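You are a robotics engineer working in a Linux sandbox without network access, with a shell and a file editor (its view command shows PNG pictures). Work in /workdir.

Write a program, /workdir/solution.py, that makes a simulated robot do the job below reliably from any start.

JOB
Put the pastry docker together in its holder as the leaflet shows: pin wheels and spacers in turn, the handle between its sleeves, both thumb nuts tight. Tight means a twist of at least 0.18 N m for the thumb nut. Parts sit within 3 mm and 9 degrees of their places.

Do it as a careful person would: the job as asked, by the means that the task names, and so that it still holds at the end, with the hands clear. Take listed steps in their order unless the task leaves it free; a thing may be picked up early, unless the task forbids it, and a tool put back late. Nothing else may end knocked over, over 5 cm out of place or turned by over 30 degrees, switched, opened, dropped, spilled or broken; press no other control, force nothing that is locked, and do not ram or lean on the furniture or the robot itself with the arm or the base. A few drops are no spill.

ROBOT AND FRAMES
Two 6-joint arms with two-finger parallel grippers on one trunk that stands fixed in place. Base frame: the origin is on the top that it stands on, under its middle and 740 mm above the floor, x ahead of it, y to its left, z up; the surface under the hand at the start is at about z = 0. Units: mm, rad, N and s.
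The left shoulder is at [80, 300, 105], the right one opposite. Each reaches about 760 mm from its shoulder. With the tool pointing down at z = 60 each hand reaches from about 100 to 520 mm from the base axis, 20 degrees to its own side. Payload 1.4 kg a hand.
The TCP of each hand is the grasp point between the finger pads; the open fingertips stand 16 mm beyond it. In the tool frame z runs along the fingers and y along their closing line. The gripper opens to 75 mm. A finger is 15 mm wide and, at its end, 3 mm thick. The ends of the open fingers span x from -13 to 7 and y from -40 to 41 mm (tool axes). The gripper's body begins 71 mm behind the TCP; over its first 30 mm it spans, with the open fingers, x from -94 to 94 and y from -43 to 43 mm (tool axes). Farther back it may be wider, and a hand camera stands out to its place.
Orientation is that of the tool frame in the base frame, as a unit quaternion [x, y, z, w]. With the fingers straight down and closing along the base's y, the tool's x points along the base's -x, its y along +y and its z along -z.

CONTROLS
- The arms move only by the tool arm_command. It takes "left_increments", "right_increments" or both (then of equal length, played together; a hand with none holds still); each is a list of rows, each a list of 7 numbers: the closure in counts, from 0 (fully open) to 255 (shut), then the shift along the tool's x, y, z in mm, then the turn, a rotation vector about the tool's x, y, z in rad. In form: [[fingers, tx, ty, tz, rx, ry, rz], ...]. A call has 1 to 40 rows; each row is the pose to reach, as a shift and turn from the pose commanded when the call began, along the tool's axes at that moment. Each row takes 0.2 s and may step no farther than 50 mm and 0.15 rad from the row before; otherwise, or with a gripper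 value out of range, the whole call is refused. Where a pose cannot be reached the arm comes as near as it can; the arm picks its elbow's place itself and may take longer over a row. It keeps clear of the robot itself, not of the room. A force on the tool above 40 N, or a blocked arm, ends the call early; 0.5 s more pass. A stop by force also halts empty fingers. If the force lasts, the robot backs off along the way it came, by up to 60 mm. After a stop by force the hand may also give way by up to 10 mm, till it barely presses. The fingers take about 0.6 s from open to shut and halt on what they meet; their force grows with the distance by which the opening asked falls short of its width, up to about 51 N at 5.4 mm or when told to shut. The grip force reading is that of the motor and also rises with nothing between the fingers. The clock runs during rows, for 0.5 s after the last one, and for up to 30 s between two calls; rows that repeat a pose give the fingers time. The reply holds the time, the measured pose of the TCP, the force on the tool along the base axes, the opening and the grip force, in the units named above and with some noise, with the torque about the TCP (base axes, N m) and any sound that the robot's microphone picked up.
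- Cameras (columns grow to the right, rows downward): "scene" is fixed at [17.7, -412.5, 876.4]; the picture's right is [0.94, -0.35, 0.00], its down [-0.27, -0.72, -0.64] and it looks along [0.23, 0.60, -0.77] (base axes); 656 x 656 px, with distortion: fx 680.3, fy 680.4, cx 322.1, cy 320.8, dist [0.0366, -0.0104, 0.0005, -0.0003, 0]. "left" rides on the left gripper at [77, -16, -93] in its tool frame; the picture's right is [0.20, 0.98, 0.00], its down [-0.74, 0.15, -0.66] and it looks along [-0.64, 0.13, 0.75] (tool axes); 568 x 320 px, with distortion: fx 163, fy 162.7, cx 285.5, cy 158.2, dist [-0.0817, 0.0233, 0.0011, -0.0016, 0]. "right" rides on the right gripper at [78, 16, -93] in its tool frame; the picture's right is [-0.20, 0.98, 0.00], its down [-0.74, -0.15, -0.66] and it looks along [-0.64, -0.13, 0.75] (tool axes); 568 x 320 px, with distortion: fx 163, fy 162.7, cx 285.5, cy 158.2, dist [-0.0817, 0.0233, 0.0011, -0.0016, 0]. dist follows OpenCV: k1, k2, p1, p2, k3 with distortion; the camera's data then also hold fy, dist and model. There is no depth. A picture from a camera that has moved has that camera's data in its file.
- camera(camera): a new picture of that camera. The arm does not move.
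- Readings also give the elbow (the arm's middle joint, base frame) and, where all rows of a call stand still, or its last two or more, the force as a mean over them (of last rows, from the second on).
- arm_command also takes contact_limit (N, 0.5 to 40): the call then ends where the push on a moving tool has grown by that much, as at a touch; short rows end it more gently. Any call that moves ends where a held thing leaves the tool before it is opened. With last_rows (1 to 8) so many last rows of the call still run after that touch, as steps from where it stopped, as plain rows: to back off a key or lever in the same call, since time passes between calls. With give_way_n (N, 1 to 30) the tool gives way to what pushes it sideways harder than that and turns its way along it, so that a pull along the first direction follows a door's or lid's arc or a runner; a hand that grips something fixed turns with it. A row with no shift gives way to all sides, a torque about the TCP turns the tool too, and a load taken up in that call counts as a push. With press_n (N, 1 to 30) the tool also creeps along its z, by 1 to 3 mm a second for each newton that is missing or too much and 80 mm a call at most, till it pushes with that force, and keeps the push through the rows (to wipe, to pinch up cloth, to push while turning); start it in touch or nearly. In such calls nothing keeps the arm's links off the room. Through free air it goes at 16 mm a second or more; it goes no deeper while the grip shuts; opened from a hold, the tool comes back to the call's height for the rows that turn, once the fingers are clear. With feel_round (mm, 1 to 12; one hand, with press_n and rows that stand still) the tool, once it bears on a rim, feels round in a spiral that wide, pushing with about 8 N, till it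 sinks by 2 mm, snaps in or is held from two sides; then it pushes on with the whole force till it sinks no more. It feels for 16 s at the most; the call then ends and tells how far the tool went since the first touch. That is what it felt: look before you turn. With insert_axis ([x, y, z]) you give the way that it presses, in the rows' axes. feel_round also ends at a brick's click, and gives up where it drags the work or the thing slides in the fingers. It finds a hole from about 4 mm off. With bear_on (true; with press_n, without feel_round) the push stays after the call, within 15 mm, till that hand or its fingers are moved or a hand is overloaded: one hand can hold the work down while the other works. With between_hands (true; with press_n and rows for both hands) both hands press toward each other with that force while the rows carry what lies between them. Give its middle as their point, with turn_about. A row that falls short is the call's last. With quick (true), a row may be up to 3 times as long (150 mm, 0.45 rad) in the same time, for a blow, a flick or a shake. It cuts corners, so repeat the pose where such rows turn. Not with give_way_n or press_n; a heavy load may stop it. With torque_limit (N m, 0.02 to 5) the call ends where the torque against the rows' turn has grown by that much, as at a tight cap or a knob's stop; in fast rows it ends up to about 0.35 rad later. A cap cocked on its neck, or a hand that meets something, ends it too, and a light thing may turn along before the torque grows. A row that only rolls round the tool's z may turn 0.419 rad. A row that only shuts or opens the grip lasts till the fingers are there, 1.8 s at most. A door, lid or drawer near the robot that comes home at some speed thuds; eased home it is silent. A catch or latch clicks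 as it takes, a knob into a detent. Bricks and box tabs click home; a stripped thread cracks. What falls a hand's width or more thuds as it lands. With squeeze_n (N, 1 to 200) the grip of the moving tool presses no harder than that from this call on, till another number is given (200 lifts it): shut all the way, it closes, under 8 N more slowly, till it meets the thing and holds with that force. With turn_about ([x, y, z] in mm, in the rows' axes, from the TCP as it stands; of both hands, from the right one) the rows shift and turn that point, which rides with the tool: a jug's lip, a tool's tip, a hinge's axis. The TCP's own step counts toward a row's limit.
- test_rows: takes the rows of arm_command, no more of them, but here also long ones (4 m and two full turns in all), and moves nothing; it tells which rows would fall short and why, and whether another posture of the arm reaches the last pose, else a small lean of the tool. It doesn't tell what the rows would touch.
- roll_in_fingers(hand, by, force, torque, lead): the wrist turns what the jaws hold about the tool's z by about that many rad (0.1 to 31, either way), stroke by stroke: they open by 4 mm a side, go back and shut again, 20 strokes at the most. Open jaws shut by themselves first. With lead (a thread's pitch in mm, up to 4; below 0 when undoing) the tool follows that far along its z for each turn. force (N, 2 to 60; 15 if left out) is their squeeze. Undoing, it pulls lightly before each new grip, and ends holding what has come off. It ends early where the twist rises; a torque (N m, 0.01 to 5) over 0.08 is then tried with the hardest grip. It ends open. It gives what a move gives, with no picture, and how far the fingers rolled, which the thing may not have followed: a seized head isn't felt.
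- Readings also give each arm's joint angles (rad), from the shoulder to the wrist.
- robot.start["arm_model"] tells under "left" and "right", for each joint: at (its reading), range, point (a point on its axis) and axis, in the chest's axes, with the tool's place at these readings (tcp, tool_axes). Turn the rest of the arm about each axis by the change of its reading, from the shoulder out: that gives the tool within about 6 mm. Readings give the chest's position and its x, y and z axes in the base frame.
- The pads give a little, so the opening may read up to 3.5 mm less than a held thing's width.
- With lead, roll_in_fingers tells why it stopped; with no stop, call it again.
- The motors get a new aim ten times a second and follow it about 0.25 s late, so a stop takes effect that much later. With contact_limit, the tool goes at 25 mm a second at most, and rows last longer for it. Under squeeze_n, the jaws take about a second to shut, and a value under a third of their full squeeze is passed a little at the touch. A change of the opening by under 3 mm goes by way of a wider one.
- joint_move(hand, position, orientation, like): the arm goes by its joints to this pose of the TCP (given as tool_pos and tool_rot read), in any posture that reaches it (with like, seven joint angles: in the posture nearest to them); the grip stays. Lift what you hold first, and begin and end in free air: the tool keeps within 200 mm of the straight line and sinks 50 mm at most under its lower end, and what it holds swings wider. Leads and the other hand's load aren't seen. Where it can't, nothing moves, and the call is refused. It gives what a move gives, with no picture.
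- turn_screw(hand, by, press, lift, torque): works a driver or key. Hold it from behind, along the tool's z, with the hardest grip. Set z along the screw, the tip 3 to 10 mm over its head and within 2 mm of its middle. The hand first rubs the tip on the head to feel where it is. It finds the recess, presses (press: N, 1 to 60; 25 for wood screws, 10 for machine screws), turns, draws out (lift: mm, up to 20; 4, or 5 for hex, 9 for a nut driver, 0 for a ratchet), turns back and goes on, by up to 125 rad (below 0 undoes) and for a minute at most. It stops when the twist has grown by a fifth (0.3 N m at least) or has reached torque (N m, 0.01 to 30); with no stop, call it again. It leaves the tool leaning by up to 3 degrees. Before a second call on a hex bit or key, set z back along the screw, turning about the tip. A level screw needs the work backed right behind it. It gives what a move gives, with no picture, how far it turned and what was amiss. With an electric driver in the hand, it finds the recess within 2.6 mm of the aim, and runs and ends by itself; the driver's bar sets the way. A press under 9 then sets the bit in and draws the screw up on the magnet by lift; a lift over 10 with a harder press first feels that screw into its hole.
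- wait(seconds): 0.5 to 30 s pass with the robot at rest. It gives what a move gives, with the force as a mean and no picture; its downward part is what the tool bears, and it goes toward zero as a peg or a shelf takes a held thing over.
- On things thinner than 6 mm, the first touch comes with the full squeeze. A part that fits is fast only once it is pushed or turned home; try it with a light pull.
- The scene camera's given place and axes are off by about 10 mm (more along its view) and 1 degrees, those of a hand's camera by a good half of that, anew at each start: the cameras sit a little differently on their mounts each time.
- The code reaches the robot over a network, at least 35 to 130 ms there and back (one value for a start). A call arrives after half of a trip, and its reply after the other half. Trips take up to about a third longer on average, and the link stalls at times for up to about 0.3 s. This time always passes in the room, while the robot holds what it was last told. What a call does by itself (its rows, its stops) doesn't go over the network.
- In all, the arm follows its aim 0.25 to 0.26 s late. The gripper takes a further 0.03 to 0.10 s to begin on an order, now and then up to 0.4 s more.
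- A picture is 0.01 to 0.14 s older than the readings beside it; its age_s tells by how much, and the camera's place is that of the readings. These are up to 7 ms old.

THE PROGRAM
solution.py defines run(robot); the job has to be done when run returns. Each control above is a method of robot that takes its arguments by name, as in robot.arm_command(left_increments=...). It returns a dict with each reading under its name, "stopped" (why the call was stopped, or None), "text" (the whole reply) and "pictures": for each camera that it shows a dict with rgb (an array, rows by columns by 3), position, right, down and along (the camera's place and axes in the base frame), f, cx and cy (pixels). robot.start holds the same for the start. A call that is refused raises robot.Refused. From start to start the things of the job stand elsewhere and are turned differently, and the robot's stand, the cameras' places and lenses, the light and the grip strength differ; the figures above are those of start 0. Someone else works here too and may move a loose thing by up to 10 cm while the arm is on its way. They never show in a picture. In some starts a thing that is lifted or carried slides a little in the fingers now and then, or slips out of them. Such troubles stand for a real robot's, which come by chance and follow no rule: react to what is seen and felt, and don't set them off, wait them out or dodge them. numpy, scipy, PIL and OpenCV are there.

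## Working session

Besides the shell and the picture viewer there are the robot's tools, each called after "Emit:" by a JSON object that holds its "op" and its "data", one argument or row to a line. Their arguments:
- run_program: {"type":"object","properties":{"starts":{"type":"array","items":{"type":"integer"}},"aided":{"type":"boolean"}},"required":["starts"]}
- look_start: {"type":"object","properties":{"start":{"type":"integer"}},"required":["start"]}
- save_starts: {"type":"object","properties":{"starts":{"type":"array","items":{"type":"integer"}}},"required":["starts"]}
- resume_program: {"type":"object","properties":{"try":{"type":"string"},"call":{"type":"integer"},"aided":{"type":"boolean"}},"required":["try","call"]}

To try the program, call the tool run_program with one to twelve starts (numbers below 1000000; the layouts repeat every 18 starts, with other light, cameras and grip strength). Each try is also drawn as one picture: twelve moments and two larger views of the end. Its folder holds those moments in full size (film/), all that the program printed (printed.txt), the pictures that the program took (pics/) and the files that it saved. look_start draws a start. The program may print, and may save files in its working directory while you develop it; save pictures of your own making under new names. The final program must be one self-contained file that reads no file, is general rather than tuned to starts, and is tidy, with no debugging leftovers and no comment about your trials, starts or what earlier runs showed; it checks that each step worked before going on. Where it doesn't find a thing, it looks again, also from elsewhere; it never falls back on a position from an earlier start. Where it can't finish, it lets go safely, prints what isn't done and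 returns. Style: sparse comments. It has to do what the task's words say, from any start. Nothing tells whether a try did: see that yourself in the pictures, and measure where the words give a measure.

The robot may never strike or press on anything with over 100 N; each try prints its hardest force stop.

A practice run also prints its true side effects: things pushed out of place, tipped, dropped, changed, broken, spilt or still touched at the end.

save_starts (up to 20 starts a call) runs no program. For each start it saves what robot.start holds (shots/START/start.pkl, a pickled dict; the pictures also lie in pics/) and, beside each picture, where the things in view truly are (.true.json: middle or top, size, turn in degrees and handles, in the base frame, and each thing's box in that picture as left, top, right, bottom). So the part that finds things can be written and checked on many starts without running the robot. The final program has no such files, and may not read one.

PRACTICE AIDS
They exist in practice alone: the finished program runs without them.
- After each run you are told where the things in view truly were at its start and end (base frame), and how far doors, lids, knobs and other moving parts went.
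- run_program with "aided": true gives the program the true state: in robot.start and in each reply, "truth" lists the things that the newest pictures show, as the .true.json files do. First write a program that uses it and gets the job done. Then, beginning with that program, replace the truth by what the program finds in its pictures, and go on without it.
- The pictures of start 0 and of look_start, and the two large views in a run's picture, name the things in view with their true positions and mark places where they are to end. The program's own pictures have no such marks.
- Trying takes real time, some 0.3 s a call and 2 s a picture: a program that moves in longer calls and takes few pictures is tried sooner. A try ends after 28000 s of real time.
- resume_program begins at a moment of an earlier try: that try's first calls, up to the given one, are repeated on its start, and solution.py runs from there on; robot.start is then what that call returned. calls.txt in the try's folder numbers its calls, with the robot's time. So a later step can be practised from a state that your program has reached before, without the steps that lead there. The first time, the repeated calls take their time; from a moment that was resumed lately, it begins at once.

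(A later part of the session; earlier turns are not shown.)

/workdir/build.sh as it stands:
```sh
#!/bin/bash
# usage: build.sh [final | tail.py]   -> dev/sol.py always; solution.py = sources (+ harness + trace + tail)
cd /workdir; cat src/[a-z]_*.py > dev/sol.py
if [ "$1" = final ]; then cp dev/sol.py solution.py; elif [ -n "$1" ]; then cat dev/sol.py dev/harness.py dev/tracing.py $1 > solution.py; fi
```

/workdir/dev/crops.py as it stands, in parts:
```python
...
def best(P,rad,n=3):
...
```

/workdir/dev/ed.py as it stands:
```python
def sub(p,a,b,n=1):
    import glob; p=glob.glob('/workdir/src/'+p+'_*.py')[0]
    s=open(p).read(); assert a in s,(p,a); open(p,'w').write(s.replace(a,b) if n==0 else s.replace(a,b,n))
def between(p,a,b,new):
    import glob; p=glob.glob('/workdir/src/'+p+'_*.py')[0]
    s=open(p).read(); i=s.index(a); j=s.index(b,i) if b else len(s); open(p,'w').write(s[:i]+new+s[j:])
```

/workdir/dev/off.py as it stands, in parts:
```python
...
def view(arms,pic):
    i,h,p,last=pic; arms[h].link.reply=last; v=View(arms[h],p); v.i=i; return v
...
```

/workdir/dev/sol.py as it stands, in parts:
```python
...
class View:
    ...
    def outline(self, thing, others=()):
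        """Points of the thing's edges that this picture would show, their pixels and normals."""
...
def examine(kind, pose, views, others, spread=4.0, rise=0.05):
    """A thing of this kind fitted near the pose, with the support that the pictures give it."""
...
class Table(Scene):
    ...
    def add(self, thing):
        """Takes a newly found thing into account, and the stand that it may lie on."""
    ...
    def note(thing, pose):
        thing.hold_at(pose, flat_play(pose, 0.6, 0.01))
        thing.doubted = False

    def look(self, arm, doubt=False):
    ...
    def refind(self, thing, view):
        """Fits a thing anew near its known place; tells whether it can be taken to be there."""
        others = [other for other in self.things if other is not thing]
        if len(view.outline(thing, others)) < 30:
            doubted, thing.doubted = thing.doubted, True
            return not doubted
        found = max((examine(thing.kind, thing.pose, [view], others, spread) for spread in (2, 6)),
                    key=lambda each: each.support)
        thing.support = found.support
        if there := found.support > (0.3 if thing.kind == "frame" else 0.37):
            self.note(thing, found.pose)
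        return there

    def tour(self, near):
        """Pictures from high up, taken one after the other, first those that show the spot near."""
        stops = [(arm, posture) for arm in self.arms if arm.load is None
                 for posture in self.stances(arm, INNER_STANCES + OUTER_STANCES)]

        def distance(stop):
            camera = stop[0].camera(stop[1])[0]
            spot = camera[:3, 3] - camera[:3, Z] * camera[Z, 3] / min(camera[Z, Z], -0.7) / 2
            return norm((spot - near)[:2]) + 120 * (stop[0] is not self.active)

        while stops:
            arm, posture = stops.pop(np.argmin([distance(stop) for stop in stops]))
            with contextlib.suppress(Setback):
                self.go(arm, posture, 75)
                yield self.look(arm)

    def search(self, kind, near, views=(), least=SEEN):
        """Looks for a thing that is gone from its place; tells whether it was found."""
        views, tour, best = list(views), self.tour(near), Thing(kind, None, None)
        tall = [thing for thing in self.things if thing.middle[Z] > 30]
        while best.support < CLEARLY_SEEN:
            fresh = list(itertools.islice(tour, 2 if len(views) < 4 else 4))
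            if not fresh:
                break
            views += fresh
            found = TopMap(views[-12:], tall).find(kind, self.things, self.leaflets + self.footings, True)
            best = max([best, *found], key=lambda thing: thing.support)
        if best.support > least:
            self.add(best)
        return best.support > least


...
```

```bash
cd /workdir; cat src/a_geometry.py src/b_arm.py
```

```text
"""Puts the pastry docker together in its holder. Lengths are in mm, poses are 4x4 matrices."""
import contextlib
import copy
import functools
import itertools

import cv2
import numpy as np
from scipy.linalg import block_diag
from scipy.spatial import ConvexHull
from scipy.spatial.transform import Rotation

X, Y, Z = range(3)
DEG = np.pi / 180
DOWN = np.diag([-1.0, 1, -1, 1])
inv = np.linalg.inv
norm = np.linalg.norm


class Setback(Exception):
    """A step that did not work and may be tried again."""


# Geometry

def shift(x=0.0, y=0.0, z=0.0):
    offset = np.stack(np.broadcast_arrays(x, y, z), -1)
    pose = np.zeros(offset.shape[:-1] + (4, 4)) + np.eye(4)
    pose[..., :3, 3] = offset
    return pose


def spin(axis, angle):
    pose = np.zeros(np.shape(angle) + (4, 4)) + np.eye(4)
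    i, j = (axis + 1) % 3, (axis + 2) % 3
    pose[..., i, i] = pose[..., j, j] = np.cos(angle)
    pose[..., j, i] = np.sin(angle)
    pose[..., i, j] = -pose[..., j, i]
    return pose


def twist(motion):
    motion = np.asarray(motion, float)
    pose = shift(*motion.T[:3])
    pose[..., :3, :3] = Rotation.from_rotvec(motion[..., 3:]).as_matrix()
    return pose


def untwist(pose):
    turn = Rotation.from_matrix(pose[..., :3, :3]).as_rotvec()
    return np.concatenate([pose[..., :3, 3], turn], -1)


def apply(pose, points):
    points = np.asarray(points, float)
    origin = pose[..., :3, 3] if points.ndim == 1 else pose[..., None, :3, 3]
    return points @ np.swapaxes(pose[..., :3, :3], -1, -2) + origin


def adjoint(pose):
    turn = pose[:3, :3]
    return np.block([[turn, np.cross(pose[:3, 3], turn.T).T], [np.zeros((3, 3)), turn]])


def heading(pose):
    return np.arctan2(pose[1, 0], pose[0, 0])


def apart(one, other):
    return norm(one[:2, 3] - other[:2, 3])


def grid(*axes):
    return np.array(list(itertools.product(*axes)), float).T


def block(x, y, top, radius=0.0, length=0.0, width=0.0, yaw=0.0, slope=0.0):
    """An obstacle on the table: a rectangle grown by radius that leans along its length by slope."""
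    return [x, y, top, radius, length / 2, width / 2, yaw, slope]


def block_round(points, radius=0.0):
    (x, y), (length, width), angle = cv2.minAreaRect(points[:, :2].astype(np.float32))
    return block(x, y, points[:, Z].max() + radius, radius, length, width, angle * DEG)


def clearance(balls, radii, blocks):
    """The least gap between each set of balls and the blocks."""
    gap = np.full(balls.shape[:-1], 60, np.float32)
    bx, by, bz = np.moveaxis(balls.astype(np.float32), -1, 0)
    ceiling = bz - radii - 60
    for x, y, top, radius, length, width, yaw, slope in blocks:
        near = ceiling < top
        dx, dy, z = bx[near] - x, by[near] - y, bz[near]
        along = np.abs(dx * np.cos(yaw) + dy * np.sin(yaw) - slope * z) - length
        across = np.abs(dy * np.cos(yaw) - dx * np.sin(yaw)) - width
        side = np.hypot(np.maximum(along, 0), np.maximum(across, 0))
        side += np.minimum(np.maximum(along, across), 0) - radius
        distance = np.hypot(np.maximum(side, 0), np.maximum(z - top, 0))
        distance += np.minimum(np.maximum(side, z - top), 0)
        gap[near] = np.minimum(gap[near], distance - np.broadcast_to(radii, near.shape)[near])
    return gap.min(-1)


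# The arms

class Chain:
    """An arm's kinematics. A posture is six joint angles, zero with the tool straight down."""

    AXES = (Z, Y, Y, Y, X, Z)
    REST = np.array([0, 0, 1, 1, 1, 0]) * np.pi / 2

    def __init__(self, model, chest):
        joints = np.flatnonzero(norm(model["axis"], axis=1))
        moved, points, signs = shift(*chest), [], []
        for joint, rest, rest_axis in zip(joints, self.REST, self.AXES):
            point, axis = np.array(model["point"][joint]), np.array(model["axis"][joint])
            points.append(apply(moved, point))
            signs.append(np.sign(moved[rest_axis, :3] @ axis))
            turn = twist(np.r_[0, 0, 0, axis * (rest - model["at"][joint])])
            moved = moved @ shift(*point) @ turn @ shift(*-point)
        points[4] = points[5] = np.array([points[5][X], points[5][Y], points[4][Z]])
        self.base = points[0]
        self.links = np.diff(points, axis=0, prepend=0)
        self.links[1:, Y] = 0
        self.flange = shift(*(apply(moved, model["tcp"]) - points[5])) @ DOWN
        self.joints, self.signs = joints, np.array(signs)
        self.low, self.high = np.sort(self.posture(np.transpose(model["range"])), 0)

    def posture(self, readings):
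        return (readings[..., self.joints] - self.REST) * self.signs

    def frames(self, posture):
        frame, frames = np.eye(4), []
        for joint, axis in enumerate(self.AXES):
            frame = frame @ shift(*self.links[joint]) @ spin(axis, posture[..., joint])
            frames.append(frame)
        return frames

    def tool(self, posture):
        return self.frames(posture)[-1] @ self.flange

    def solve(self, tool):
        """The elbow-up posture for each tool pose, NaN where it is too far."""
        wrist = tool @ inv(self.flange)
        x, y, z = np.moveaxis(wrist[..., :3, 3] - self.base, -1, 0)
        swing = np.arctan2(y, x)
        turn = spin(Z, -swing) @ wrist
        pitch = np.arctan2(turn[..., 0, 2], turn[..., 2, 2])
        lean = -np.arcsin(np.clip(turn[..., 1, 2], -1, 1))
        roll = np.arctan2(turn[..., 1, 0], turn[..., 1, 1])
        rise, upper, fore, drop = self.links[1:5, Z] + 1j * self.links[1:5, X]
        span = z + 1j * np.hypot(x, y) - rise - drop * np.exp(1j * pitch)
        cosine = (abs(span) ** 2 - abs(upper) ** 2 - abs(fore) ** 2) / (2 * abs(upper * fore))
        elbow = np.arccos(np.where(abs(cosine) < 1, cosine, np.nan)) - np.angle(fore / upper)
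        shoulder = np.angle(span) - np.angle(upper + fore * np.exp(1j * elbow))
        return np.stack([swing, shoulder, elbow, pitch - shoulder - elbow, lean, roll], -1)

    def stance(self, swing, reach, height, tilt, lean=0, roll=0):
        """The posture with the wrist at this place about the base; angles in degrees."""
        wrist = shift(*self.base[:2]) @ spin(Z, swing * DEG) @ shift(reach, 0, height)
        turn = spin(Y, -tilt * DEG) @ spin(X, lean * DEG) @ spin(Z, roll * DEG)
        return self.solve(wrist @ turn @ self.flange)

    def margin(self, posture):
        gap = np.minimum(posture - self.low, self.high - posture).min(-1)
        return np.nan_to_num(gap, nan=-1)


def hand_balls(opening, camera):
    """Balls (x, y, z, radius) in the tool frame that fill the fingers, the palm and the camera."""
    balls = []
    for z, radius, back in ((13.5, 2, 3), (5, 2.5, -4), (-5, 3.2, -13), (-16, 5, -22),
                            (-29, 7.5, -33), (-43, 10, -50), (-57, 13, -74)):
        for x in np.linspace(back, 7 - radius, int((7 - back) / (5 + radius)) + 1):
            balls += [[x, side * (opening / 2 + radius), z, radius] for side in (-1, 1)]
    balls += [[x, y, -75, 11] for x, y in grid(np.linspace(-84, -4, 6), range(-34, 35, 17)).T]
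    balls += [[-44, 0, z, 32] for z in (-105, -140)]
    balls += [[*point, 9] for point in np.linspace([0, 0, -112], camera, 5)[:-1]]
    return np.array(balls + [[*(camera + [5, 0, -6]), 21]])


class Link:
    """The robot and its newest readings."""

    def __init__(self, robot):
        self.robot, self.reply = robot, robot.start

    def call(self, control, **arguments):
        try:
            reply = getattr(self.robot, control)(**arguments)
        except self.robot.Refused as refusal:
            raise Setback(f"{control} was refused: {refusal}") from refusal
        if control not in ("camera", "test_rows"):
            self.reply = reply
        return reply


class Arm:
    """Moves one arm in true coordinates, by way of its calibration."""

    def __init__(self, link, side):
        self.link, self.side = link, side
        model = link.reply["arm_model"][side]
        self.chain = Chain(model, link.reply["chest position"])
        self.outward = np.sign(self.chain.base[Y])
        start = self.chain.tool(self.chain.posture(np.array(model["at"])))
        self.drawn_mount = inv(start) @ camera_pose(link.reply["pictures"][side])
        self.errors = np.zeros(17)
        self.local = np.eye(4)
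        self.closure = 0
        self.load, self.load_width = None, 0
        self.rest = self.posture
        self.failures = []

    def reading(self, name):
        return np.array(self.link.reply[f"{self.side}_{name}"])

    @property
    def posture(self):
        return self.chain.posture(self.reading("joint angles"))

    @property
    def read_pose(self):
        return self.chain.tool(self.posture)

    @property
    def height(self):
        """The tool's height by the joints alone, which new pictures do not shift."""
        return (inv(self.local) @ self.tool())[Z, 3]

    @property
    def opening(self):
        return float(self.reading("grip_width"))

    @property
    def holds(self):
        return self.opening > self.load_width - 5

    @property
    def mount(self):
        return self.drawn_mount @ twist(self.errors[11:])

    @property
    def stand(self):
        base = shift(*self.chain.base)
        return base @ twist(np.r_[self.errors[6:11], 0]) @ inv(base)

    def tool(self, posture=None):
        posture = self.posture if posture is None else posture
        return self.local @ self.stand @ self.chain.tool(posture + self.errors[:6])

    def solve(self, tool):
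        return self.chain.solve(inv(self.local @ self.stand) @ tool) - self.errors[:6]

    def camera(self, posture):
        """The camera's pose, and how each calibration error moves it, in its own axes."""
        stand = self.stand
        frames = [stand @ frame for frame in self.chain.frames(posture + self.errors[:6])]
        pose = frames[-1] @ self.chain.flange @ self.mount
        back = inv(pose)
        joints = [adjoint(back @ frame)[:, 3 + axis] for frame, axis in zip(frames, Chain.AXES)]
        footing = adjoint(back @ stand @ shift(*self.chain.base))[:, :5]
        return pose, np.hstack([np.transpose(joints), footing, np.eye(6)])

    def gap(self, postures, blocks, opening, load=None):
        """The room that arm, hand and load have at each posture; negative if out of range."""
        usable = self.chain.margin(postures) > 0.02
        gaps = np.full(usable.shape, -50.0)
        frames = self.chain.frames(postures[usable] + self.errors[:6])
        frames = [self.local @ self.stand @ frame for frame in frames]
        tools = frames[5] @ self.chain.flange
        hand = hand_balls(opening, self.drawn_mount[:3, 3])
        hand = hand if load is None else np.vstack([hand, load])
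        fore = apply(frames[2], np.outer(np.linspace(0, 1, 6), self.chain.links[3]))
        wrist = apply(frames[4], [[0, 0, 0], [55, 0, 0]])
        gaps[usable] = np.min([clearance(apply(tools, hand[:, :3]), hand[:, 3], blocks),
                               clearance(np.hstack([fore, wrist]), 42, blocks),
                               self.own_gap(postures[usable], load) + 5], 0)
        return gaps

    def own_gap(self, postures, load):
        """The room to the arm's own base and upper arm, for the wide hand that the robot assumes."""
        side = np.vstack([np.linspace([2, 40, 10, 11], [1, 57, -58, 15], 5),
                          np.linspace([-28, 54, -56, 18], [-85, 49, -53, 23], 3)])
        camera = [*(self.drawn_mount[:3, 3] * 1.17), 20]
        hand = np.vstack([side, side * [1, -1, 1, 1], camera, *([] if load is None else [load])])
        frames = self.chain.frames(postures)
        balls = apply(frames[5] @ self.chain.flange, hand[:, :3])
        x, y, z = np.moveaxis(apply(inv(frames[1] @ shift(-11) @ spin(Y, -0.146)), balls), -1, 0)
        upper = np.sqrt(x * x + y * y + (z - z.clip(-4, 204)) ** 2) - hand[:, 3] - 49
        base = block(*self.chain.base[:2], 57, 0, 59, 198)
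        return np.minimum(upper.min(-1, initial=60), clearance(balls, hand[:, 3], [base]))

    def blocks(self, posture):
        """The arm as an obstacle to the other."""
        joints = np.array([frame[:3, 3] for frame in self.chain.frames(posture)])
        tool = self.tool(posture)
        return ([block_round(joints[[0, 2]], 55), block_round(joints[2:], 55),
                 block_round(apply(tool, self.drawn_mount[None, :3, 3]), 27)]
                + [block_round(apply(tool, body)) for body in hand_bodies(30)])

    def steps(self, start, goal, length=35, angle=0.125):
        """Postures along the straight way in joint space, without the start."""
        tools = self.chain.tool(np.linspace(start, goal, 9))
        motion = untwist(inv(tools[:-1]) @ tools[1:]) * 8
        count = max(norm(motion[:, :3], axis=1).max() / length,
                    norm(motion[:, 3:], axis=1).max() / angle)
        return np.linspace(start, goal, int(count) + 2)[1:]

    def route(self, goal, blocks, opening):
        """Corner postures of a free way to the goal."""
        start = self.posture
        load = None if self.load is None else self.load.balls
        ends = np.clip([start, goal], self.chain.low + 0.03, self.chain.high - 0.03)
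        ends = self.gap(ends, blocks, opening, load)

        def free(one, other):
            way = self.steps(one, other, 9, 0.07)
            spare = [end - 1.5 + np.abs(way - posture).max(1) * 25
                     for end, posture in zip(ends, (start, goal))]
            return np.all(self.gap(way, blocks, opening, load) > np.minimum(14, np.min(spare, 0)))

        if free(start, goal):
            return [goal]
        random, heads, tails = np.random.default_rng(0), [], []
        for shares, back, spread in ((random.uniform(-0.1, 1.1, (600, 1)), -0.2, 1),
                                     (random.choice([0.05, 0.95], (600, 1)), -0.5, 1.2)):
            vias = random.normal(size=(600, 6)) * [0.25, 0.3, 0.3, 0.3, 0.25, 0.4] * spread
            vias += start + (goal - start) * shares + [0, back, 0, 0, 0, 0]
            vias = vias[self.gap(vias, blocks, opening, load) > 20]
            for via in sorted(vias, key=lambda via: norm(via - start) + norm(via - goal))[:120]:
                head, tail = free(start, via), free(via, goal)
                if head and tail:
                    return [via, goal]
                heads += [via] * int(head)
                tails += [via] * int(tail)
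            for head, tail in itertools.product(heads[-15:], tails[-15:]):
                if free(head, tail):
                    return [head, tail, goal]
        raise Setback("no free way")

    def rows(self, motions):
        rows = [[self.closure, *motion] for motion in np.asarray(motions, float).tolist()]
        return {f"{self.side}_increments": rows}

    def command(self, motions, **options):
        return self.link.call("arm_command", **self.rows(motions), **options)["stopped"]

    def motions(self, postures):
        if np.isnan(postures).any():
            raise Setback("out of reach")
        return untwist(inv(self.read_pose) @ self.chain.tool(np.array(postures)))

    def follow(self, postures, **options):
        for first in range(0, len(postures), 24):
            if stopped := self.command(self.motions(postures[first:first + 24]), **options):
                return stopped
        return None

    def travel(self, goal, blocks, opening=None):
        way = [self.posture]
        for corner in self.route(goal, blocks, max(self.opening, opening or 0)):
            way += [*self.steps(way[-1], corner), corner]
        if opening is not None:
            self.closure = closure(opening)
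        stopped = self.follow(way[1:])
        self.local = np.eye(4)
        if stopped:
            raise Setback(f"the arm was held up: {stopped}")
        if np.abs(self.posture - goal).max() > 0.12:
            self.failures.append(goal)
            raise Setback("the arm fell short")

    def line(self, goal, stride=16):
        """Postures along the tool's straight way to the goal."""
        start = self.tool()
        motion = untwist(inv(start) @ goal)
        count = int(max(norm(motion[:3]) / stride, norm(motion[3:]) / 0.1)) + 1
        shares = np.minimum(np.arange(1, count + 2) / count, 1)
        return self.solve(start @ twist(np.outer(shares, motion)))

    def reaches(self, goal):
        rows = self.rows(self.motions(self.line(goal)))
        return "fall short" not in self.link.call("test_rows", **rows)["text"]

    def slide(self, goal, stride=16, **options):
        if stopped := self.follow(self.line(goal, stride), **options):
            raise Setback(f"the hand was held up: {stopped}")

    def settle(self, goal, tolerance=0.5, tries=4):
        """Takes out what the soft joints leave of a move."""
        for _ in range(tries):
            miss = untwist(inv(self.tool()) @ goal)
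            if norm(miss[:3]) < tolerance and norm(miss[3:]) < 0.012:
                return
            if norm(miss[:3]) > 15 or norm(miss[3:]) > 0.14 or self.command([0.75 * miss]):
                self.failures.append(self.solve(goal))
                raise Setback("the hand did not get to its place")

    def swing(self, axis, home, angle, step=8 * DEG, **options):
        """Turns the hand about the axis's z till it is at this angle from the pose home."""
        now = untwist(self.tool() @ inv(home))[5]
        angles = np.linspace(now, angle, int(abs(angle - now) / step) + 2)[1:]
        return self.follow(self.solve(axis @ spin(Z, angles) @ inv(axis) @ home), **options)

    def set_fingers(self, opening, **options):
        self.closure = closure(opening)
        self.command(np.zeros((1, 6)), **options)

    def over(self, goal):
        return (self.tool() - goal)[Z, 3]

    @property
    def axes(self):
        """The room's axes as the rows have to name them."""
        moved = self.chain.tool(self.solve(shift(*np.eye(3) * -0.1) @ self.tool()))
        axes = (inv(self.read_pose) @ moved)[:, :3, 3] / -0.1
        return np.where(np.isnan(axes), self.tool()[:3, :3], axes)

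    @property
    def down(self):
        return (-self.axes[Z]).tolist()

    def sink(self, goal, height, force=4, wriggles=()):
        """Presses down till the tool is at this height over goal or stalls; gives its height."""
        wriggles = [0, *wriggles]
        while wriggles and (before := self.over(goal)) > height:
            count = 8 if wriggles[0] else int(np.clip((before - height) / 2.5 + 2, 4, 12))
            angles = np.arange(count) * np.pi / 3.5
            rows = np.column_stack([np.sin(angles), np.sin(2 * angles)]) @ self.axes[:2] * wriggles[0]
            stopped = self.command(np.pad(rows, ((0, 0), (0, 3))), press_n=force, insert_axis=self.down)
            if stopped:
                raise Setback(f"the press was stopped: {stopped}")
            if before - self.over(goal) < 1.2:
                wriggles.pop(0)
        return self.over(goal)


def closure(opening):
    return int(np.clip((75 - opening) * 3.4, 0, 255))


def camera_pose(picture):
    axes = np.transpose([picture["right"], picture["down"], picture["along"]])
    return twist(np.r_[picture["position"], Rotation.from_matrix(axes).as_rotvec()])
```

```bash
cd /workdir; cat src/e_scene.py; cat dev/ck.py dev/t49.py dev/ed.py dev/r2.py dev/tracing.py dev/harness.py
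```

```text
# The scene

SAMPLES = np.random.default_rng(0).normal(size=(1200, 7)) * (np.arange(1200) > 0)[:, None]


def flat_play(pose, spread, turn, rise=0.05, tip=1e-3):
    """The play of a thing that lies on the table, in its own axes."""
    axes = block_diag(pose[:3, :3].T, pose[:3, :3].T)
    return axes * [spread, spread, rise, tip, tip, turn]


class Thing:
    """Something in the pictures. The columns of play are the ways it may differ from anchor."""

    def __init__(self, kind, pose, play):
        self.kind, self.shape = kind, SHAPES.get(kind)
        self.pose = self.anchor = pose
        self.play = play
        self.landmark = True
        self.support = 0
        self.doubted = False

    @property
    def firmness(self):
        return inv(self.play @ self.play.T)

    @property
    def corners(self):
        return apply(self.pose, self.shape.corners)

    @property
    def middle(self):
        return apply(self.pose, self.shape.centre)

    @property
    def upright(self):
        return self.kind in ROUND and abs(self.pose[Z, Z]) > 0.8

    @property
    def bodies(self):
        bodies = [self.shape.corners] if self.kind in ("wheel", "handle") else self.shape.bodies
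        return [apply(self.pose, body) for body in bodies]

    @property
    def balls(self):
        points = apply(self.pose, self.shape.edges[:, :3])
        return np.insert(points[np.unique(points // 20, axis=0, return_index=True)[1]], 3, 5, 1)

    @property
    def blocks(self):
        if self.upright:
            corners = self.corners
            radius = norm(corners[:, :2] - self.middle[:2], axis=1).max()
            return [block(*self.middle[:2], corners[:, Z].max(), radius)]
        return [block_round(body) for body in self.bodies]

    def hold_at(self, pose, play):
        self.pose = self.anchor = pose
        self.play = play

    def may_hide(self, other, eye):
        near, far = self.middle - eye, other.middle - eye
        share = min(near @ far / (far @ far), 1)
        return norm(near - share * far) < self.shape.radius + share * other.shape.radius

    def search(self, views, others=(), count=400):
        """Moves the thing within its play to where its outline agrees best with the pictures."""
        best = np.zeros(self.play.shape[1])
        for scale, samples in ((1, count), (0.3, count // 3)):
            steps = best + scale * SAMPLES[:samples, :len(best)]
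            poses = self.anchor @ twist(steps @ self.play.T)
            outlines = [view.outline(self, others) for view in views]
            scores = sum(view.agreement(outline, poses) for view, outline in zip(views, outlines))
            scores = scores / (sum(map(len, outlines)) + 1) - 0.005 * (steps ** 2).sum(1)
            best, self.pose = steps[scores.argmax()], poses[scores.argmax()]
        return scores.max()

    def fit(self, views, others=(), radii=(2.5, 1.5, 1, 1)):
        """Fits the pose to the edges; gives the share of the outline that is then seen."""
        for radius in radii:
            hessian = self.firmness
            gradient = -hessian @ untwist(inv(self.anchor) @ self.pose)
            seen = [[0]]
            for view in views:
                outline = view.outline(self, others)
                if len(outline):
                    sighting, place = view.sighting(outline, radius), inv(view.pose) @ self.pose
                    misses, slopes = view.residuals(apply(place, sighting[:, :3]), sighting)
                    weights = sighting[:, 7] / (1 + (misses / radius) ** 2)
                    slopes = slopes @ adjoint(place) * weights[:, None]
                    hessian = hessian + slopes.T @ slopes
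                    gradient = gradient + slopes.T @ (misses * weights)
                    seen.append(sighting[:, 7] ** 2 * (np.abs(misses) < 0.7))
            self.pose = self.pose @ twist(np.linalg.solve(hessian, gradient))
        return np.concatenate(seen).mean()


class Scene:
    """Keeps the things and the arms' calibration in agreement with all pictures."""

    ARM_PLAY = np.r_[[1.5 * DEG] * 3, [2.5 * DEG] * 3, [3] * 3, [0.6 * DEG] * 2, [6, 6, 9], [DEG] * 3]

    def __init__(self, arms):
        self.arms = arms
        self.views, self.tips, self.things = [], [], []
        self.calibrated = False

    def adjust(self, views, rounds, tolerance):
        """Bundle adjustment of these views, the things in them and, at first, the calibration."""
        arms = [] if self.calibrated else self.arms
        things = list({thing: None for view in views for thing in view.sightings})
        sizes = [17] * len(arms) + [6] * len(things)
        columns = dict(zip(arms + things, np.split(np.arange(sum(sizes)), np.cumsum(sizes))))
        prior = block_diag(*[np.diag(self.ARM_PLAY ** -2) for _ in arms],
                           *[thing.firmness for thing in things])
        slacks = {}
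        for _ in range(rounds if things else 0):
            state = [arm.errors for arm in arms]
            state += [untwist(inv(thing.anchor) @ thing.pose) for thing in things]
            hessian, gradient = prior.copy(), -prior @ np.concatenate(state)
            for view, sighting in self.tips if arms else []:
                misses, slopes = view.residuals(apply(inv(view.arm.mount), sighting[:, :3]), sighting)
                slopes, used = -slopes * sighting[:, 7:], columns[view.arm][11:]
                hessian[np.ix_(used, used)] += slopes.T @ slopes
                gradient[used] += slopes.T @ (misses * sighting[:, 7])
            for view in views:
                if view.sightings:
                    used = np.concatenate([columns[key] for key in (view.arm, *view.sightings)
                                           if key in columns])
                    normal = self.view_equations(view, tolerance)
                    slack = np.linalg.solve(normal[:6, :6], normal[:6, 6:])
                    normal = normal[6:, 6:] - normal[6:, :6] @ slack
                    hessian[np.ix_(used, used)] += normal[:-1, :-1]
                    gradient[used] += normal[:-1, -1]
                    slacks[view] = slack, used
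            step = np.linalg.solve(hessian, gradient)
            for arm in arms:
                arm.errors = arm.errors + step[columns[arm]]
            for thing in things:
                thing.pose = thing.pose @ twist(step[columns[thing]])
            for view, (slack, used) in slacks.items():
                view.slack = slack @ np.r_[-step[used], 1]
        for view in views:
            view.slack = view.slack * (view in slacks)
            view.pose = view.arm.camera(view.posture)[0] @ twist(view.slack)

    def view_equations(self, view, tolerance):
        """Normal equations over the view's own slack, its arm's errors and the things in it."""
        pose, effects = view.arm.camera(view.posture)
        back = inv(pose @ twist(view.slack))
        sightings = list(view.sightings.values())
        owner = np.repeat(np.arange(len(sightings)), [len(each) for each in sightings])
        places = [back @ thing.pose for thing in view.sightings]
        points = np.vstack([apply(place, each[:, :3]) for place, each in zip(places, sightings)])
        misses, slopes = view.residuals(points, np.vstack(sightings))
        weights = np.vstack(sightings)[:, 7] / (1 + (misses / tolerance) ** 2)
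        rows = [-slopes] if self.calibrated else [-slopes, -slopes @ effects]
        rows += [slopes @ adjoint(place) * (owner == i)[:, None] for i, place in enumerate(places)]
        rows = np.column_stack(rows + [misses - slopes @ view.slack]) * weights[:, None]
        normal = rows.T @ rows
        normal[:6, :6] += inv(self.wobble(effects) @ self.wobble(effects).T)
        return normal

    @staticmethod
    def wobble(effects):
        """The ways in which a camera may stand off its calibrated pose."""
        return np.hstack([effects[:, :6] * 0.2 * DEG, np.diag([0.3] * 3 + [0.001] * 3)])

    def register(self, views, radii):
        """Adjusts to the edges of the known things."""
        for radius in radii:
            for view in views:
                view.sightings = {}
                for thing in self.things:
                    near = norm(thing.middle - view.pose[:3, 3]) < 560
                    if near and thing.landmark and view.locate(thing.corners)[1].mean() > 0.3:
                        outline = view.outline(thing, self.things)
                        if len(outline) > 12:
                            view.sightings[thing] = view.sighting(outline, radius)
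            self.adjust(views, 2, radius)

    def bootstrap(self):
        """A first calibration, from blobs of colour that several pictures show."""
        for arm in self.arms:
            for _ in range(3):
                rows = [view.residuals(apply(inv(arm.mount), sighting[:, :3]), sighting)
                        for view, sighting in self.tips if view.arm is arm]
                misses, slopes = map(np.concatenate, zip(*rows))
                arm.errors[11:14] -= np.linalg.lstsq(slopes[:, :3], misses, rcond=None)[0]
        for view in self.views:
            view.pose = view.arm.camera(view.posture)[0]
            view.cover_hand()
        blobs = [(view, *blob) for view in self.views for blob in view.blobs()]
        tones = np.array([tone for _, tone, _ in blobs])
        for radius in (45, 35, 25, 18, 12, 10):
            spots = np.array([view.ground(pixel, 10)[0] for view, _, pixel in blobs])
            distances = norm(spots[:, None] - spots, axis=2) + 1e3 * (tones[:, None] != tones)
            left = np.ones(len(blobs), bool)
            for view in self.views:
                view.sightings = {}
            while left.any():
                seed = np.argmax(np.exp(-2 * (distances / radius) ** 2) @ left * left)
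                group = [i for i in np.argsort(-distances[seed]) if left[i] and distances[seed, i] < radius]
                left[group] = False
                play = flat_play(np.eye(4), 50, 1e-3, 10 if tones[seed] == BLACK else 2)
                thing = Thing(None, shift(*spots[group].mean(0)), play)
                for i in group if len(group) > 1 else []:
                    blobs[i][0].sightings[thing] = point_sighting([0, 0, 0], blobs[i][2], 1.5)
            self.adjust(self.views, 3, radius / 4)
from off import *
import re,json
exec(open('/workdir/dev/harness.py').read())
NM={'docker frame':'frame','pin wheel':'wheel','spacer ring':'spacer','long sleeve':'sleeve','docker handle':'handle','cheek plate':'plate','thumb nut':'nut'}
def truth(s):
    T={}
    for f in glob.glob(f'/workdir/shots/{s%18}/pics/*.true.json'):
        for t in json.load(open(f))['things']: T[(t['name'],tuple(np.round(t['centre'])))]=t
    return [(NM.get(n,n),np.array(c)) for n,c in T]
def getjob(run,name='0'):
    J=restore(rundir(run)+f'/ck_{name}.pkl',None); T=J.table
    if hasattr(T,'fixed'): T.leaflets=[b for b in T.fixed if b[2]>99]; T.clutter=[b for b in T.fixed if b[2]<=99]
    for t in T.things: t.__dict__.setdefault('doubted',False)
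    J.__dict__.setdefault('stranded',None)
    return J
if __name__=='__main__':
  for run in sys.argv[1:]:
    J=getjob(run); tr=truth(int(run.split('.')[1])); print(run,'fixed',[np.round(b[:6]).tolist() for b in J.table.leaflets if b[2]>99])
    for t in J.table.things:
        d=min([norm(c[:2]-t.middle[:2]) for k,c in tr if k==t.kind],default=-1)
        if d>22: print('   odd',t.kind,t.middle,round(t.support,2))
    for k,c in tr:
        if k in COUNTS and min([norm(c[:2]-t.middle[:2]) for t in J.table.things if k==t.kind],default=99)>22: print('   miss',k,c)
from t30 import *
J=getjob(sys.argv[1],sys.argv[2]); T=J.table; place=J.places[J.done]
part=J.loose(place.kind)[0]; part.pose=shift(*eval(sys.argv[3])); arm=T.arms[0]; out=[]
for tilt in (24,32,40,45):
  for lean in (0,-10,10,-20,20,-30,30):
    for off in (0,-20,20):
      g=grip((0,0,7),tilt,(1,11.5+abs(lean)/10),spin(X,lean*DEG))@shift(y=off)
      R=reasons(arm,part.pose@spin(Z,np.arange(0,360,7.5)*DEG)@g,[HOVER,30,0],T.obstacles(arm,[part]),75 if off else 36)
      out+=[(r[0],tilt,lean,off,*r[1:]) for r in R[:1]]
for r in sorted(out,key=lambda r:-r[0])[:10]: print(r[1:4],'gap %.0f own %.0f m %.2f'%r[4:7],*r[7:])
def sub(p,a,b,n=1):
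    import glob; p=glob.glob('/workdir/src/'+p+'_*.py')[0]
    s=open(p).read(); assert a in s,(p,a); open(p,'w').write(s.replace(a,b) if n==0 else s.replace(a,b,n))
def between(p,a,b,new):
    import glob; p=glob.glob('/workdir/src/'+p+'_*.py')[0]
    s=open(p).read(); i=s.index(a); j=s.index(b,i) if b else len(s); open(p,'w').write(s[:i]+new+s[j:])
_run = run; _ji = Job.__init__
def _j(s, robot): _ji(s, robot); JOB.append(s)
Job.__init__ = _j
@logged
def run(robot):
    try: _run(robot)
    except Exception: traceback.print_exc(file=sys.stdout)
    finally: finish(robot)
# ---- tracing
JOB = []; OUT = []
def say(*a):
    OUT.append(now(JOB[0]) + ' ' + ' '.join(str(x) for x in a)); open('trace.txt', 'a').write(OUT[-1] + '\n')
def qs(arm): return '%s%s' % (arm.side[0], np.degrees(arm.posture).round().astype(int).tolist())
def wrap(cls, name, before=None, after=None):
    f = cls.__dict__[name]; static = isinstance(f, staticmethod); f = f.__func__ if static else f
    def g(*a, **k):
        m = before(*a, **k) if before else None
        r = f(*a, **k)
        if after: after(r, m, *a, **k)
        return r
    setattr(cls, name, staticmethod(g) if static else g)
_init = Setback.__init__
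def _sb(s, *a):
    _init(s, *a); fr = traceback.extract_stack()[:-1]
    if JOB: say('SETBACK', a[0], '<', '<'.join(f.name for f in fr[::-1] if f.name != 'g')[:70])
Setback.__init__ = _sb
LOOKS = []
def after_look(view, m, T, arm, doubt=False):
    d = untwist(inv(arm.stand @ arm.chain.tool(arm.posture + arm.errors[:6])) @ arm.tool()); s = ''
    if arm.load is not None:
        e = untwist(inv(m) @ arm.load.pose); s = 'load %s %.2f d%s %s w%.1f' % (arm.load.kind, arm.load.support, (arm.load.pose[:3, :3] @ e[:3]), np.degrees(e[3:]).round(), arm.opening)
    J = JOB[0]
    if J.frame in view.sightings: s += ' frame %s' % (lambda e: '%s %s' % (e[:3], np.degrees(e[3:])))(untwist(inv(J.frame.anchor) @ J.frame.pose))
    say('  look', qs(arm), 'fix', d[:3], 'n%d' % len(view.sightings), s)
    LOOKS.append(dict(call=len(T.link.robot.log) - 1 + BASE[0], side=arm.side, pose=view.pose, mount=arm.mount, tool=arm.tool(), opening=arm.opening, load=arm.load and (arm.load.kind, arm.load.pose), things=[(t.kind, t.pose, t.landmark) for t in T.things]))
wrap(Table, 'look', lambda T, arm, doubt=False: arm.load and arm.load.pose, after_look)
wrap(Table, 'refind', lambda T, t, v: t.middle, lambda r, m, T, t, v: say('  refind', t.kind, r, '%.2f' % t.support, t.middle - m))
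wrap(Table, 'search', lambda T, k, near, v=(), least=0: say("SEARCH", k, near), lambda r, m, T, *a, **kw: say('FOUND', r, T.things[-1].kind, T.things[-1].middle, T.things[-1].pose[2, :3], '%.2f' % T.things[-1].support))
wrap(Table, 'survey', None, lambda r, m, T: say('survey', T.missing(), np.round(T.sides), ' '.join('%s%.0f' % (t.kind[:2], t.support * 100) for t in T.things)))
wrap(Job, 'pick', lambda J, arm, part, tool: say('pick', part.kind, part.middle, arm.side, 'tilt %.0f' % np.degrees(np.arccos(-tool[2, 2]))), lambda r, m, J, arm, part, tool: say('  picked w%.1f' % arm.opening))
wrap(Job, 'set_down', lambda J, arm, stop: say('set_down', stop.kind, stop.pose[:3, 3]))
wrap(Job, "unblock", lambda J, p: say("unblock", p.kind))
wrap(Job, "enter", lambda J, p, pl: say("  enter", p.kind))
wrap(Job, 'hold_out', lambda J, arm, stop: say('hold_out', stop.pose[:3, 3]))
wrap(Arm, 'sink', lambda a, g, *x: (a.over(g), len(a.link.robot.log)), lambda r, m, a, g, h, *x: say('  sink %.1f -> %.1f (aim %.1f)' % (m[0], r, h), x, (a.tool() - g)[:2, 3], 'n%d' % (len(a.link.robot.log) - m[1]), 'rz %.1f' % a.read_pose[2, 3], 'F', a.reading('contact_force'), 'w%.1f' % a.opening))
wrap(Job, 'approach', None, lambda r, m, arm, place, goal, off: say('  approach', np.round(off, 1), (arm.tool() - r)[:2, 3]))
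wrap(Job, 'lower', None, lambda r, m, J, arm, goal: say('  lowered', (arm.tool() - goal)[:3, 3]))
wrap(Job, 'screw', lambda J, p: say('screw'), lambda r, m, J, p: say('  screwed %.2f' % p.turned))
wrap(Arm, 'swing', None, lambda r, m, a, axis, home, angle, *x, **k: None if k.get('quick') else say('  swing %.0f/%.0f' % (np.degrees(untwist(a.tool() @ inv(home))[5]), np.degrees(angle)), 'dz %.1f' % (a.tool() - home)[2, 3], 'rz %.1f' % a.read_pose[2, 3], 'T %.2f' % a.reading('wrist_torque')[2], 'w%.1f' % a.opening, (r or '')[:40]))
wrap(Job, 'confirm', None, lambda r, m, J, place: say('  confirm', place.kind, '%.2f' % place.part.support))
def before_mount(J, place):
    say('=== step', J.done, place.kind); checkpoint(J, str(J.done))
wrap(Job, 'mount', before_mount)
_cmd = Arm.command
def _c(a, *x, **k):
    r = _cmd(a, *x, **k)
    for l in a.link.reply['text'].split('\n'):
        if JOB and ('out of reach' in l or 'heard' in l): say('NOTE', l[:160])
    return r
Arm.command = _c
def finish(robot):
    pickle.dump(LOOKS, open('looks.pkl', 'wb')); J = JOB[0]
    heard = [(i + BASE[0], x['text'].split('heard:')[1].split('\n')[0][:30]) for i, (n, k, x) in enumerate(robot.log) if 'heard:' in x.get('text', '')]
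    print('done', J.done, now(J), 'cpu %.0f' % time.process_time(), 'heard', heard[:8]); print('\n'.join([l[:90] for l in OUT if 'SETBACK' in l][-4:]))


# ---- development harness (not part of the final program)
import pickle, time, traceback, sys, os
np.set_printoptions(precision=1, suppress=True, linewidth=200)
cv2.setNumThreads(1)
class Logged:
    def __init__(s, robot):
        s.robot, s.start, s.Refused = robot, robot.start, robot.Refused
        s.log = [('start', {}, s.strip(robot.start))]; s.last = robot.start; s.truth = robot.start.get('truth')
    def strip(s, r):
        r = dict(r)
        if r.get('pictures'): r['pictures'] = {k: {a: b for a, b in p.items() if a != 'rgb'} for k, p in r['pictures'].items()}
        return r
    def __getattr__(s, name):
        if name.startswith('__'): raise AttributeError(name)
        def call(**k):
            try: r = getattr(s.robot, name)(**k)
            except s.Refused as e:
                s.log.append((name, k, {'refused': str(e)})); raise
            s.log.append((name, k, s.strip(r)))
            if 'left_tool_pos' in r: s.last = r
            return r
        return call
    def save(s): pickle.dump(s.log, open('log.pkl', 'wb'))
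def logged(f):
    def run(robot):
        r = Logged(robot)
        try: f(r)
        finally: r.save()
    return run
class Pk(pickle.Pickler):
    def persistent_id(s, o):
        if isinstance(o, Logged): return ('robot', 0)
        if isinstance(o, type) and o.__module__ == Job.__module__ and globals().get(o.__name__) is o: return ('cls', o.__name__)
        if isinstance(o, Shape):
            for k, v in SHAPES.items():
                if v is o: return ('shape', k)
def checkpoint(job, name):
    t = job.table; tips, t.tips = t.tips, []
    t.link.reply = {k: v for k, v in t.link.reply.items() if k != 'pictures'}
    with open(f'ck_{name}.pkl', 'wb') as f: Pk(f).dump(job)
    t.tips = tips
def restore(path, robot):
    class U(pickle.Unpickler):
        def persistent_load(s, p): return robot if p[0] == 'robot' else globals()[p[1]] if p[0] == 'cls' else SHAPES[p[1]]
    return U(open(path, 'rb')).load()
def now(job): return '[%d %.0fs]' % (len(job.table.link.robot.log) - 1 + BASE[0], job.table.link.reply['time'])
BASE = [0]
```

```bash
cd /workdir; rm -rf src_036; cp -r src src_036; cd dev; python3 - <<'E'
from ed import *
between('g','''        if len(view.outline(thing, others)) < 30:''','''    def tour(''','''        hidden = len(view.outline(thing, others)) < 30
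        if not hidden:
            found = max((examine(thing.kind, thing.pose, [view], others, spread) for spread in (2, 6)),
                        key=lambda each: each.support)
            thing.support = found.support
            if found.support > (0.3 if thing.kind == "frame" else 0.37):
                self.note(thing, found.pose)
                return True
        thing.doubts += 1
        return thing.doubts <= 1 + hidden

''')
sub('g','        thing.doubted = False\n','        thing.doubts = 1\n')
sub('g','''            self.add(best)
        return''','''            self.add(best)
            best.doubts = 0
        return''')
sub('e','self.doubted = False','self.doubts = 1')
E
sed -i "s/setdefault('doubted',False)/setdefault('doubts',1)/" ck.py; cd ..; ./build.sh; cd dev; cat t30.py; python3 t49.py 36.61 8 "(659,326,0)"; python3 t49.py 36.61 8 "(661,316,0)"; grep -n "FOUND\|refind spacer\|SEARCH" ../runs/*036*61*/trace.txt | head -20; ls ../runs | tail -14
```

```text
from ck import *
from collections import Counter
def reasons(arm,tools,heights,blocks,opening):
    """for each tool: the first limiting reason"""
    tools=tools.reshape(-1,4,4); P=arm.solve(shift(z=np.reshape(heights,(-1,1))+3)@tools)
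    hand=hand_balls(opening,arm.drawn_mount[:3,3]); low=(apply(tools,hand[:,:3])[...,Z]-hand[:,3]).min(-1)+min(heights)
    m=arm.chain.margin(P).min(0); out=[]
    for i in np.flatnonzero((m>0.02)&(low>-.5)):
        own=arm.own_gap(P[:,i],None).min(); og=arm.own_gap; arm.own_gap=lambda p,l:np.full(len(p),60.)
        g=[arm.gap(P[:,i],[b],opening).min() for b in blocks]; del arm.own_gap
        j=int(np.argmin(g)); out.append((min(g[j],own+20),g[j],own,m[i],np.round(blocks[j][:4]).tolist(),np.degrees(P[-1,i]).round(),np.degrees(np.arccos(-tools[i,2,2])).round()))
    return sorted(out,key=lambda o:-o[0])
if __name__=='__main__':
    J=getjob(sys.argv[1],sys.argv[2]); T=J.table; place=J.places[J.done]
    for part in J.loose(place.kind):
        print(part.kind,part.middle)
        costs,grips=map(np.array,zip(*GRIPS[part.kind]))
        for arm in T.arms:
            R=reasons(arm,part.pose@turns(part.kind)@grips[:,None],[HOVER,30,0],T.obstacles(arm,[part]),OPENINGS[part.kind])
            print(arm.side,len(R))
            for r in R[:6]: print('   gap %.0f own %.0f m %.2f'%r[1:4],*r[4:])
(40, -10, 0) gap -1 own 60 m 0.80 [664.0, 81.0, 300.0, 0.0] [  5.  51. -29. -64. -12.   2.] 41.0
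(45, 0, 0) gap -7 own 60 m 0.59 [664.0, 81.0, 300.0, 0.0] [  8.  56. -37. -55. -31. -37.] 45.0
(40, 0, 20) gap -10 own 60 m 0.79 [664.0, 81.0, 300.0, 0.0] [  4.  51. -29. -64.  -3.  -4.] 40.0
(45, 0, 20) gap -10 own 60 m 1.04 [664.0, 81.0, 300.0, 0.0] [  4.  47. -18. -75.  -4.  -4.] 45.0
(40, 0, 0) gap -12 own 60 m 0.81 [664.0, 81.0, 300.0, 0.0] [  2.  51. -28. -64.  -2.  -2.] 40.0
(40, 10, 0) gap -19 own 60 m 0.33 [664.0, 81.0, 300.0, 0.0] [  7.  58. -43. -47. -30. -56.] 41.0
(45, 10, 20) gap -20 own 60 m 0.78 [664.0, 81.0, 300.0, 0.0] [  8.  53. -30. -64. -25. -41.] 46.0
(40, 10, 20) gap -26 own 60 m 0.50 [664.0, 81.0, 300.0, 0.0] [  7.  56. -39. -55. -21. -42.] 41.0
(45, -10, -20) gap -27 own 60 m 0.64 [664.0, 81.0, 300.0, 0.0] [  8.  55. -35. -56. -33. -24.] 46.0
(40, -10, -20) gap -33 own 60 m 0.44 [664.0, 81.0, 300.0, 0.0] [  6.  57. -41. -51. -26. -18.] 41.0
(40, -10, 0) gap -5 own 60 m 0.69 [664.0, 81.0, 300.0, 0.0] [  5.  54. -33. -60. -16.  -4.] 41.0
(45, 0, 0) gap -17 own 60 m 0.60 [664.0, 81.0, 300.0, 0.0] [  7.  56. -37. -56. -30. -36.] 45.0
(45, 0, 20) gap -20 own 60 m 0.78 [664.0, 81.0, 300.0, 0.0] [  7.  53. -30. -65. -21. -23.] 45.0
(40, 0, 20) gap -20 own 60 m 0.78 [664.0, 81.0, 300.0, 0.0] [  3.  52. -29. -64.  -3.  -3.] 40.0
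(40, 0, 0) gap -22 own 60 m 0.79 [664.0, 81.0, 300.0, 0.0] [  1.  51. -29. -64.  -1.  -1.] 40.0
(45, 10, 20) gap -27 own 60 m 0.58 [664.0, 81.0, 300.0, 0.0] [  8.  56. -38. -57. -30. -48.] 46.0
(40, 10, 0) gap -29 own 60 m 0.32 [664.0, 81.0, 300.0, 0.0] [  6.  58. -43. -47. -29. -55.] 41.0
(40, 10, 20) gap -36 own 60 m 0.49 [664.0, 81.0, 300.0, 0.0] [  5.  57. -40. -55. -20. -41.] 41.0
(45, -10, -20) gap -37 own 60 m 0.65 [664.0, 81.0, 300.0, 0.0] [  7.  55. -35. -56. -32. -23.] 46.0
(40, -10, -20) gap -43 own 60 m 0.43 [664.0, 81.0, 300.0, 0.0] [  5.  57. -41. -51. -25. -17.] 41.0
29:[133 230s]   refind spacer True 0.91 [-0.1  0.  -0. ]
53:[182 303s]   refind spacer True 0.89 [-0.1 -0.  -0. ]
77:[230 376s]   refind spacer True 0.53 [ 0. -0. -0.]
101:[280 450s]   refind spacer True 0.86 [-0.  0. -0.]
105:[292 462s]   refind spacer False 0.00 [0. 0. 0.]
107:[293 463s] SEARCH spacer [608.9 347.2   6. ]
110:[299 473s] FOUND True spacer [660.2 326.    6. ] [0. 0. 1.] 0.56
113:[300 476s] SEARCH spacer [276.1 101.7 119.1]
122:[327 527s] FOUND True spacer [658.5 326.1   6. ] [ 0. -0.  1.] 0.75
125:[328 530s] SEARCH spacer [277.1 103.  118.9]
134:[356 586s] FOUND True spacer [658.3 326.1   6. ] [ 0. -0.  1.] 0.85
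137:[357 589s] SEARCH spacer [277.3 103.  119. ]
146:[385 645s] FOUND True spacer [658.2 326.3   6. ] [ 0. -0.  1.] 0.82
149:[386 648s] SEARCH spacer [277.3 103.1 118.9]
158:[414 704s] FOUND True spacer [658.1 326.1   6. ] [ 0. -0.  1.] 0.82
161:[415 707s] SEARCH spacer [277. 103. 119.]
170:[443 763s] FOUND True spacer [658.3 326.3   6. ] [ 0. -0.  1.] 0.69
173:[444 766s] SEARCH spacer [277.1 103.  119. ]
182:[472 823s] FOUND True spacer [658.2 326.1   6. ] [ 0. -0.  1.] 0.79
185:[473 826s] SEARCH spacer [277.3 103.  119. ]
034_start45
035_start6
036_start46
036_start49
036_start50
036_start51
036_start52
036_start53
036_start54
036_start55
036_start59
036_start60
036_start61
036_start62
```

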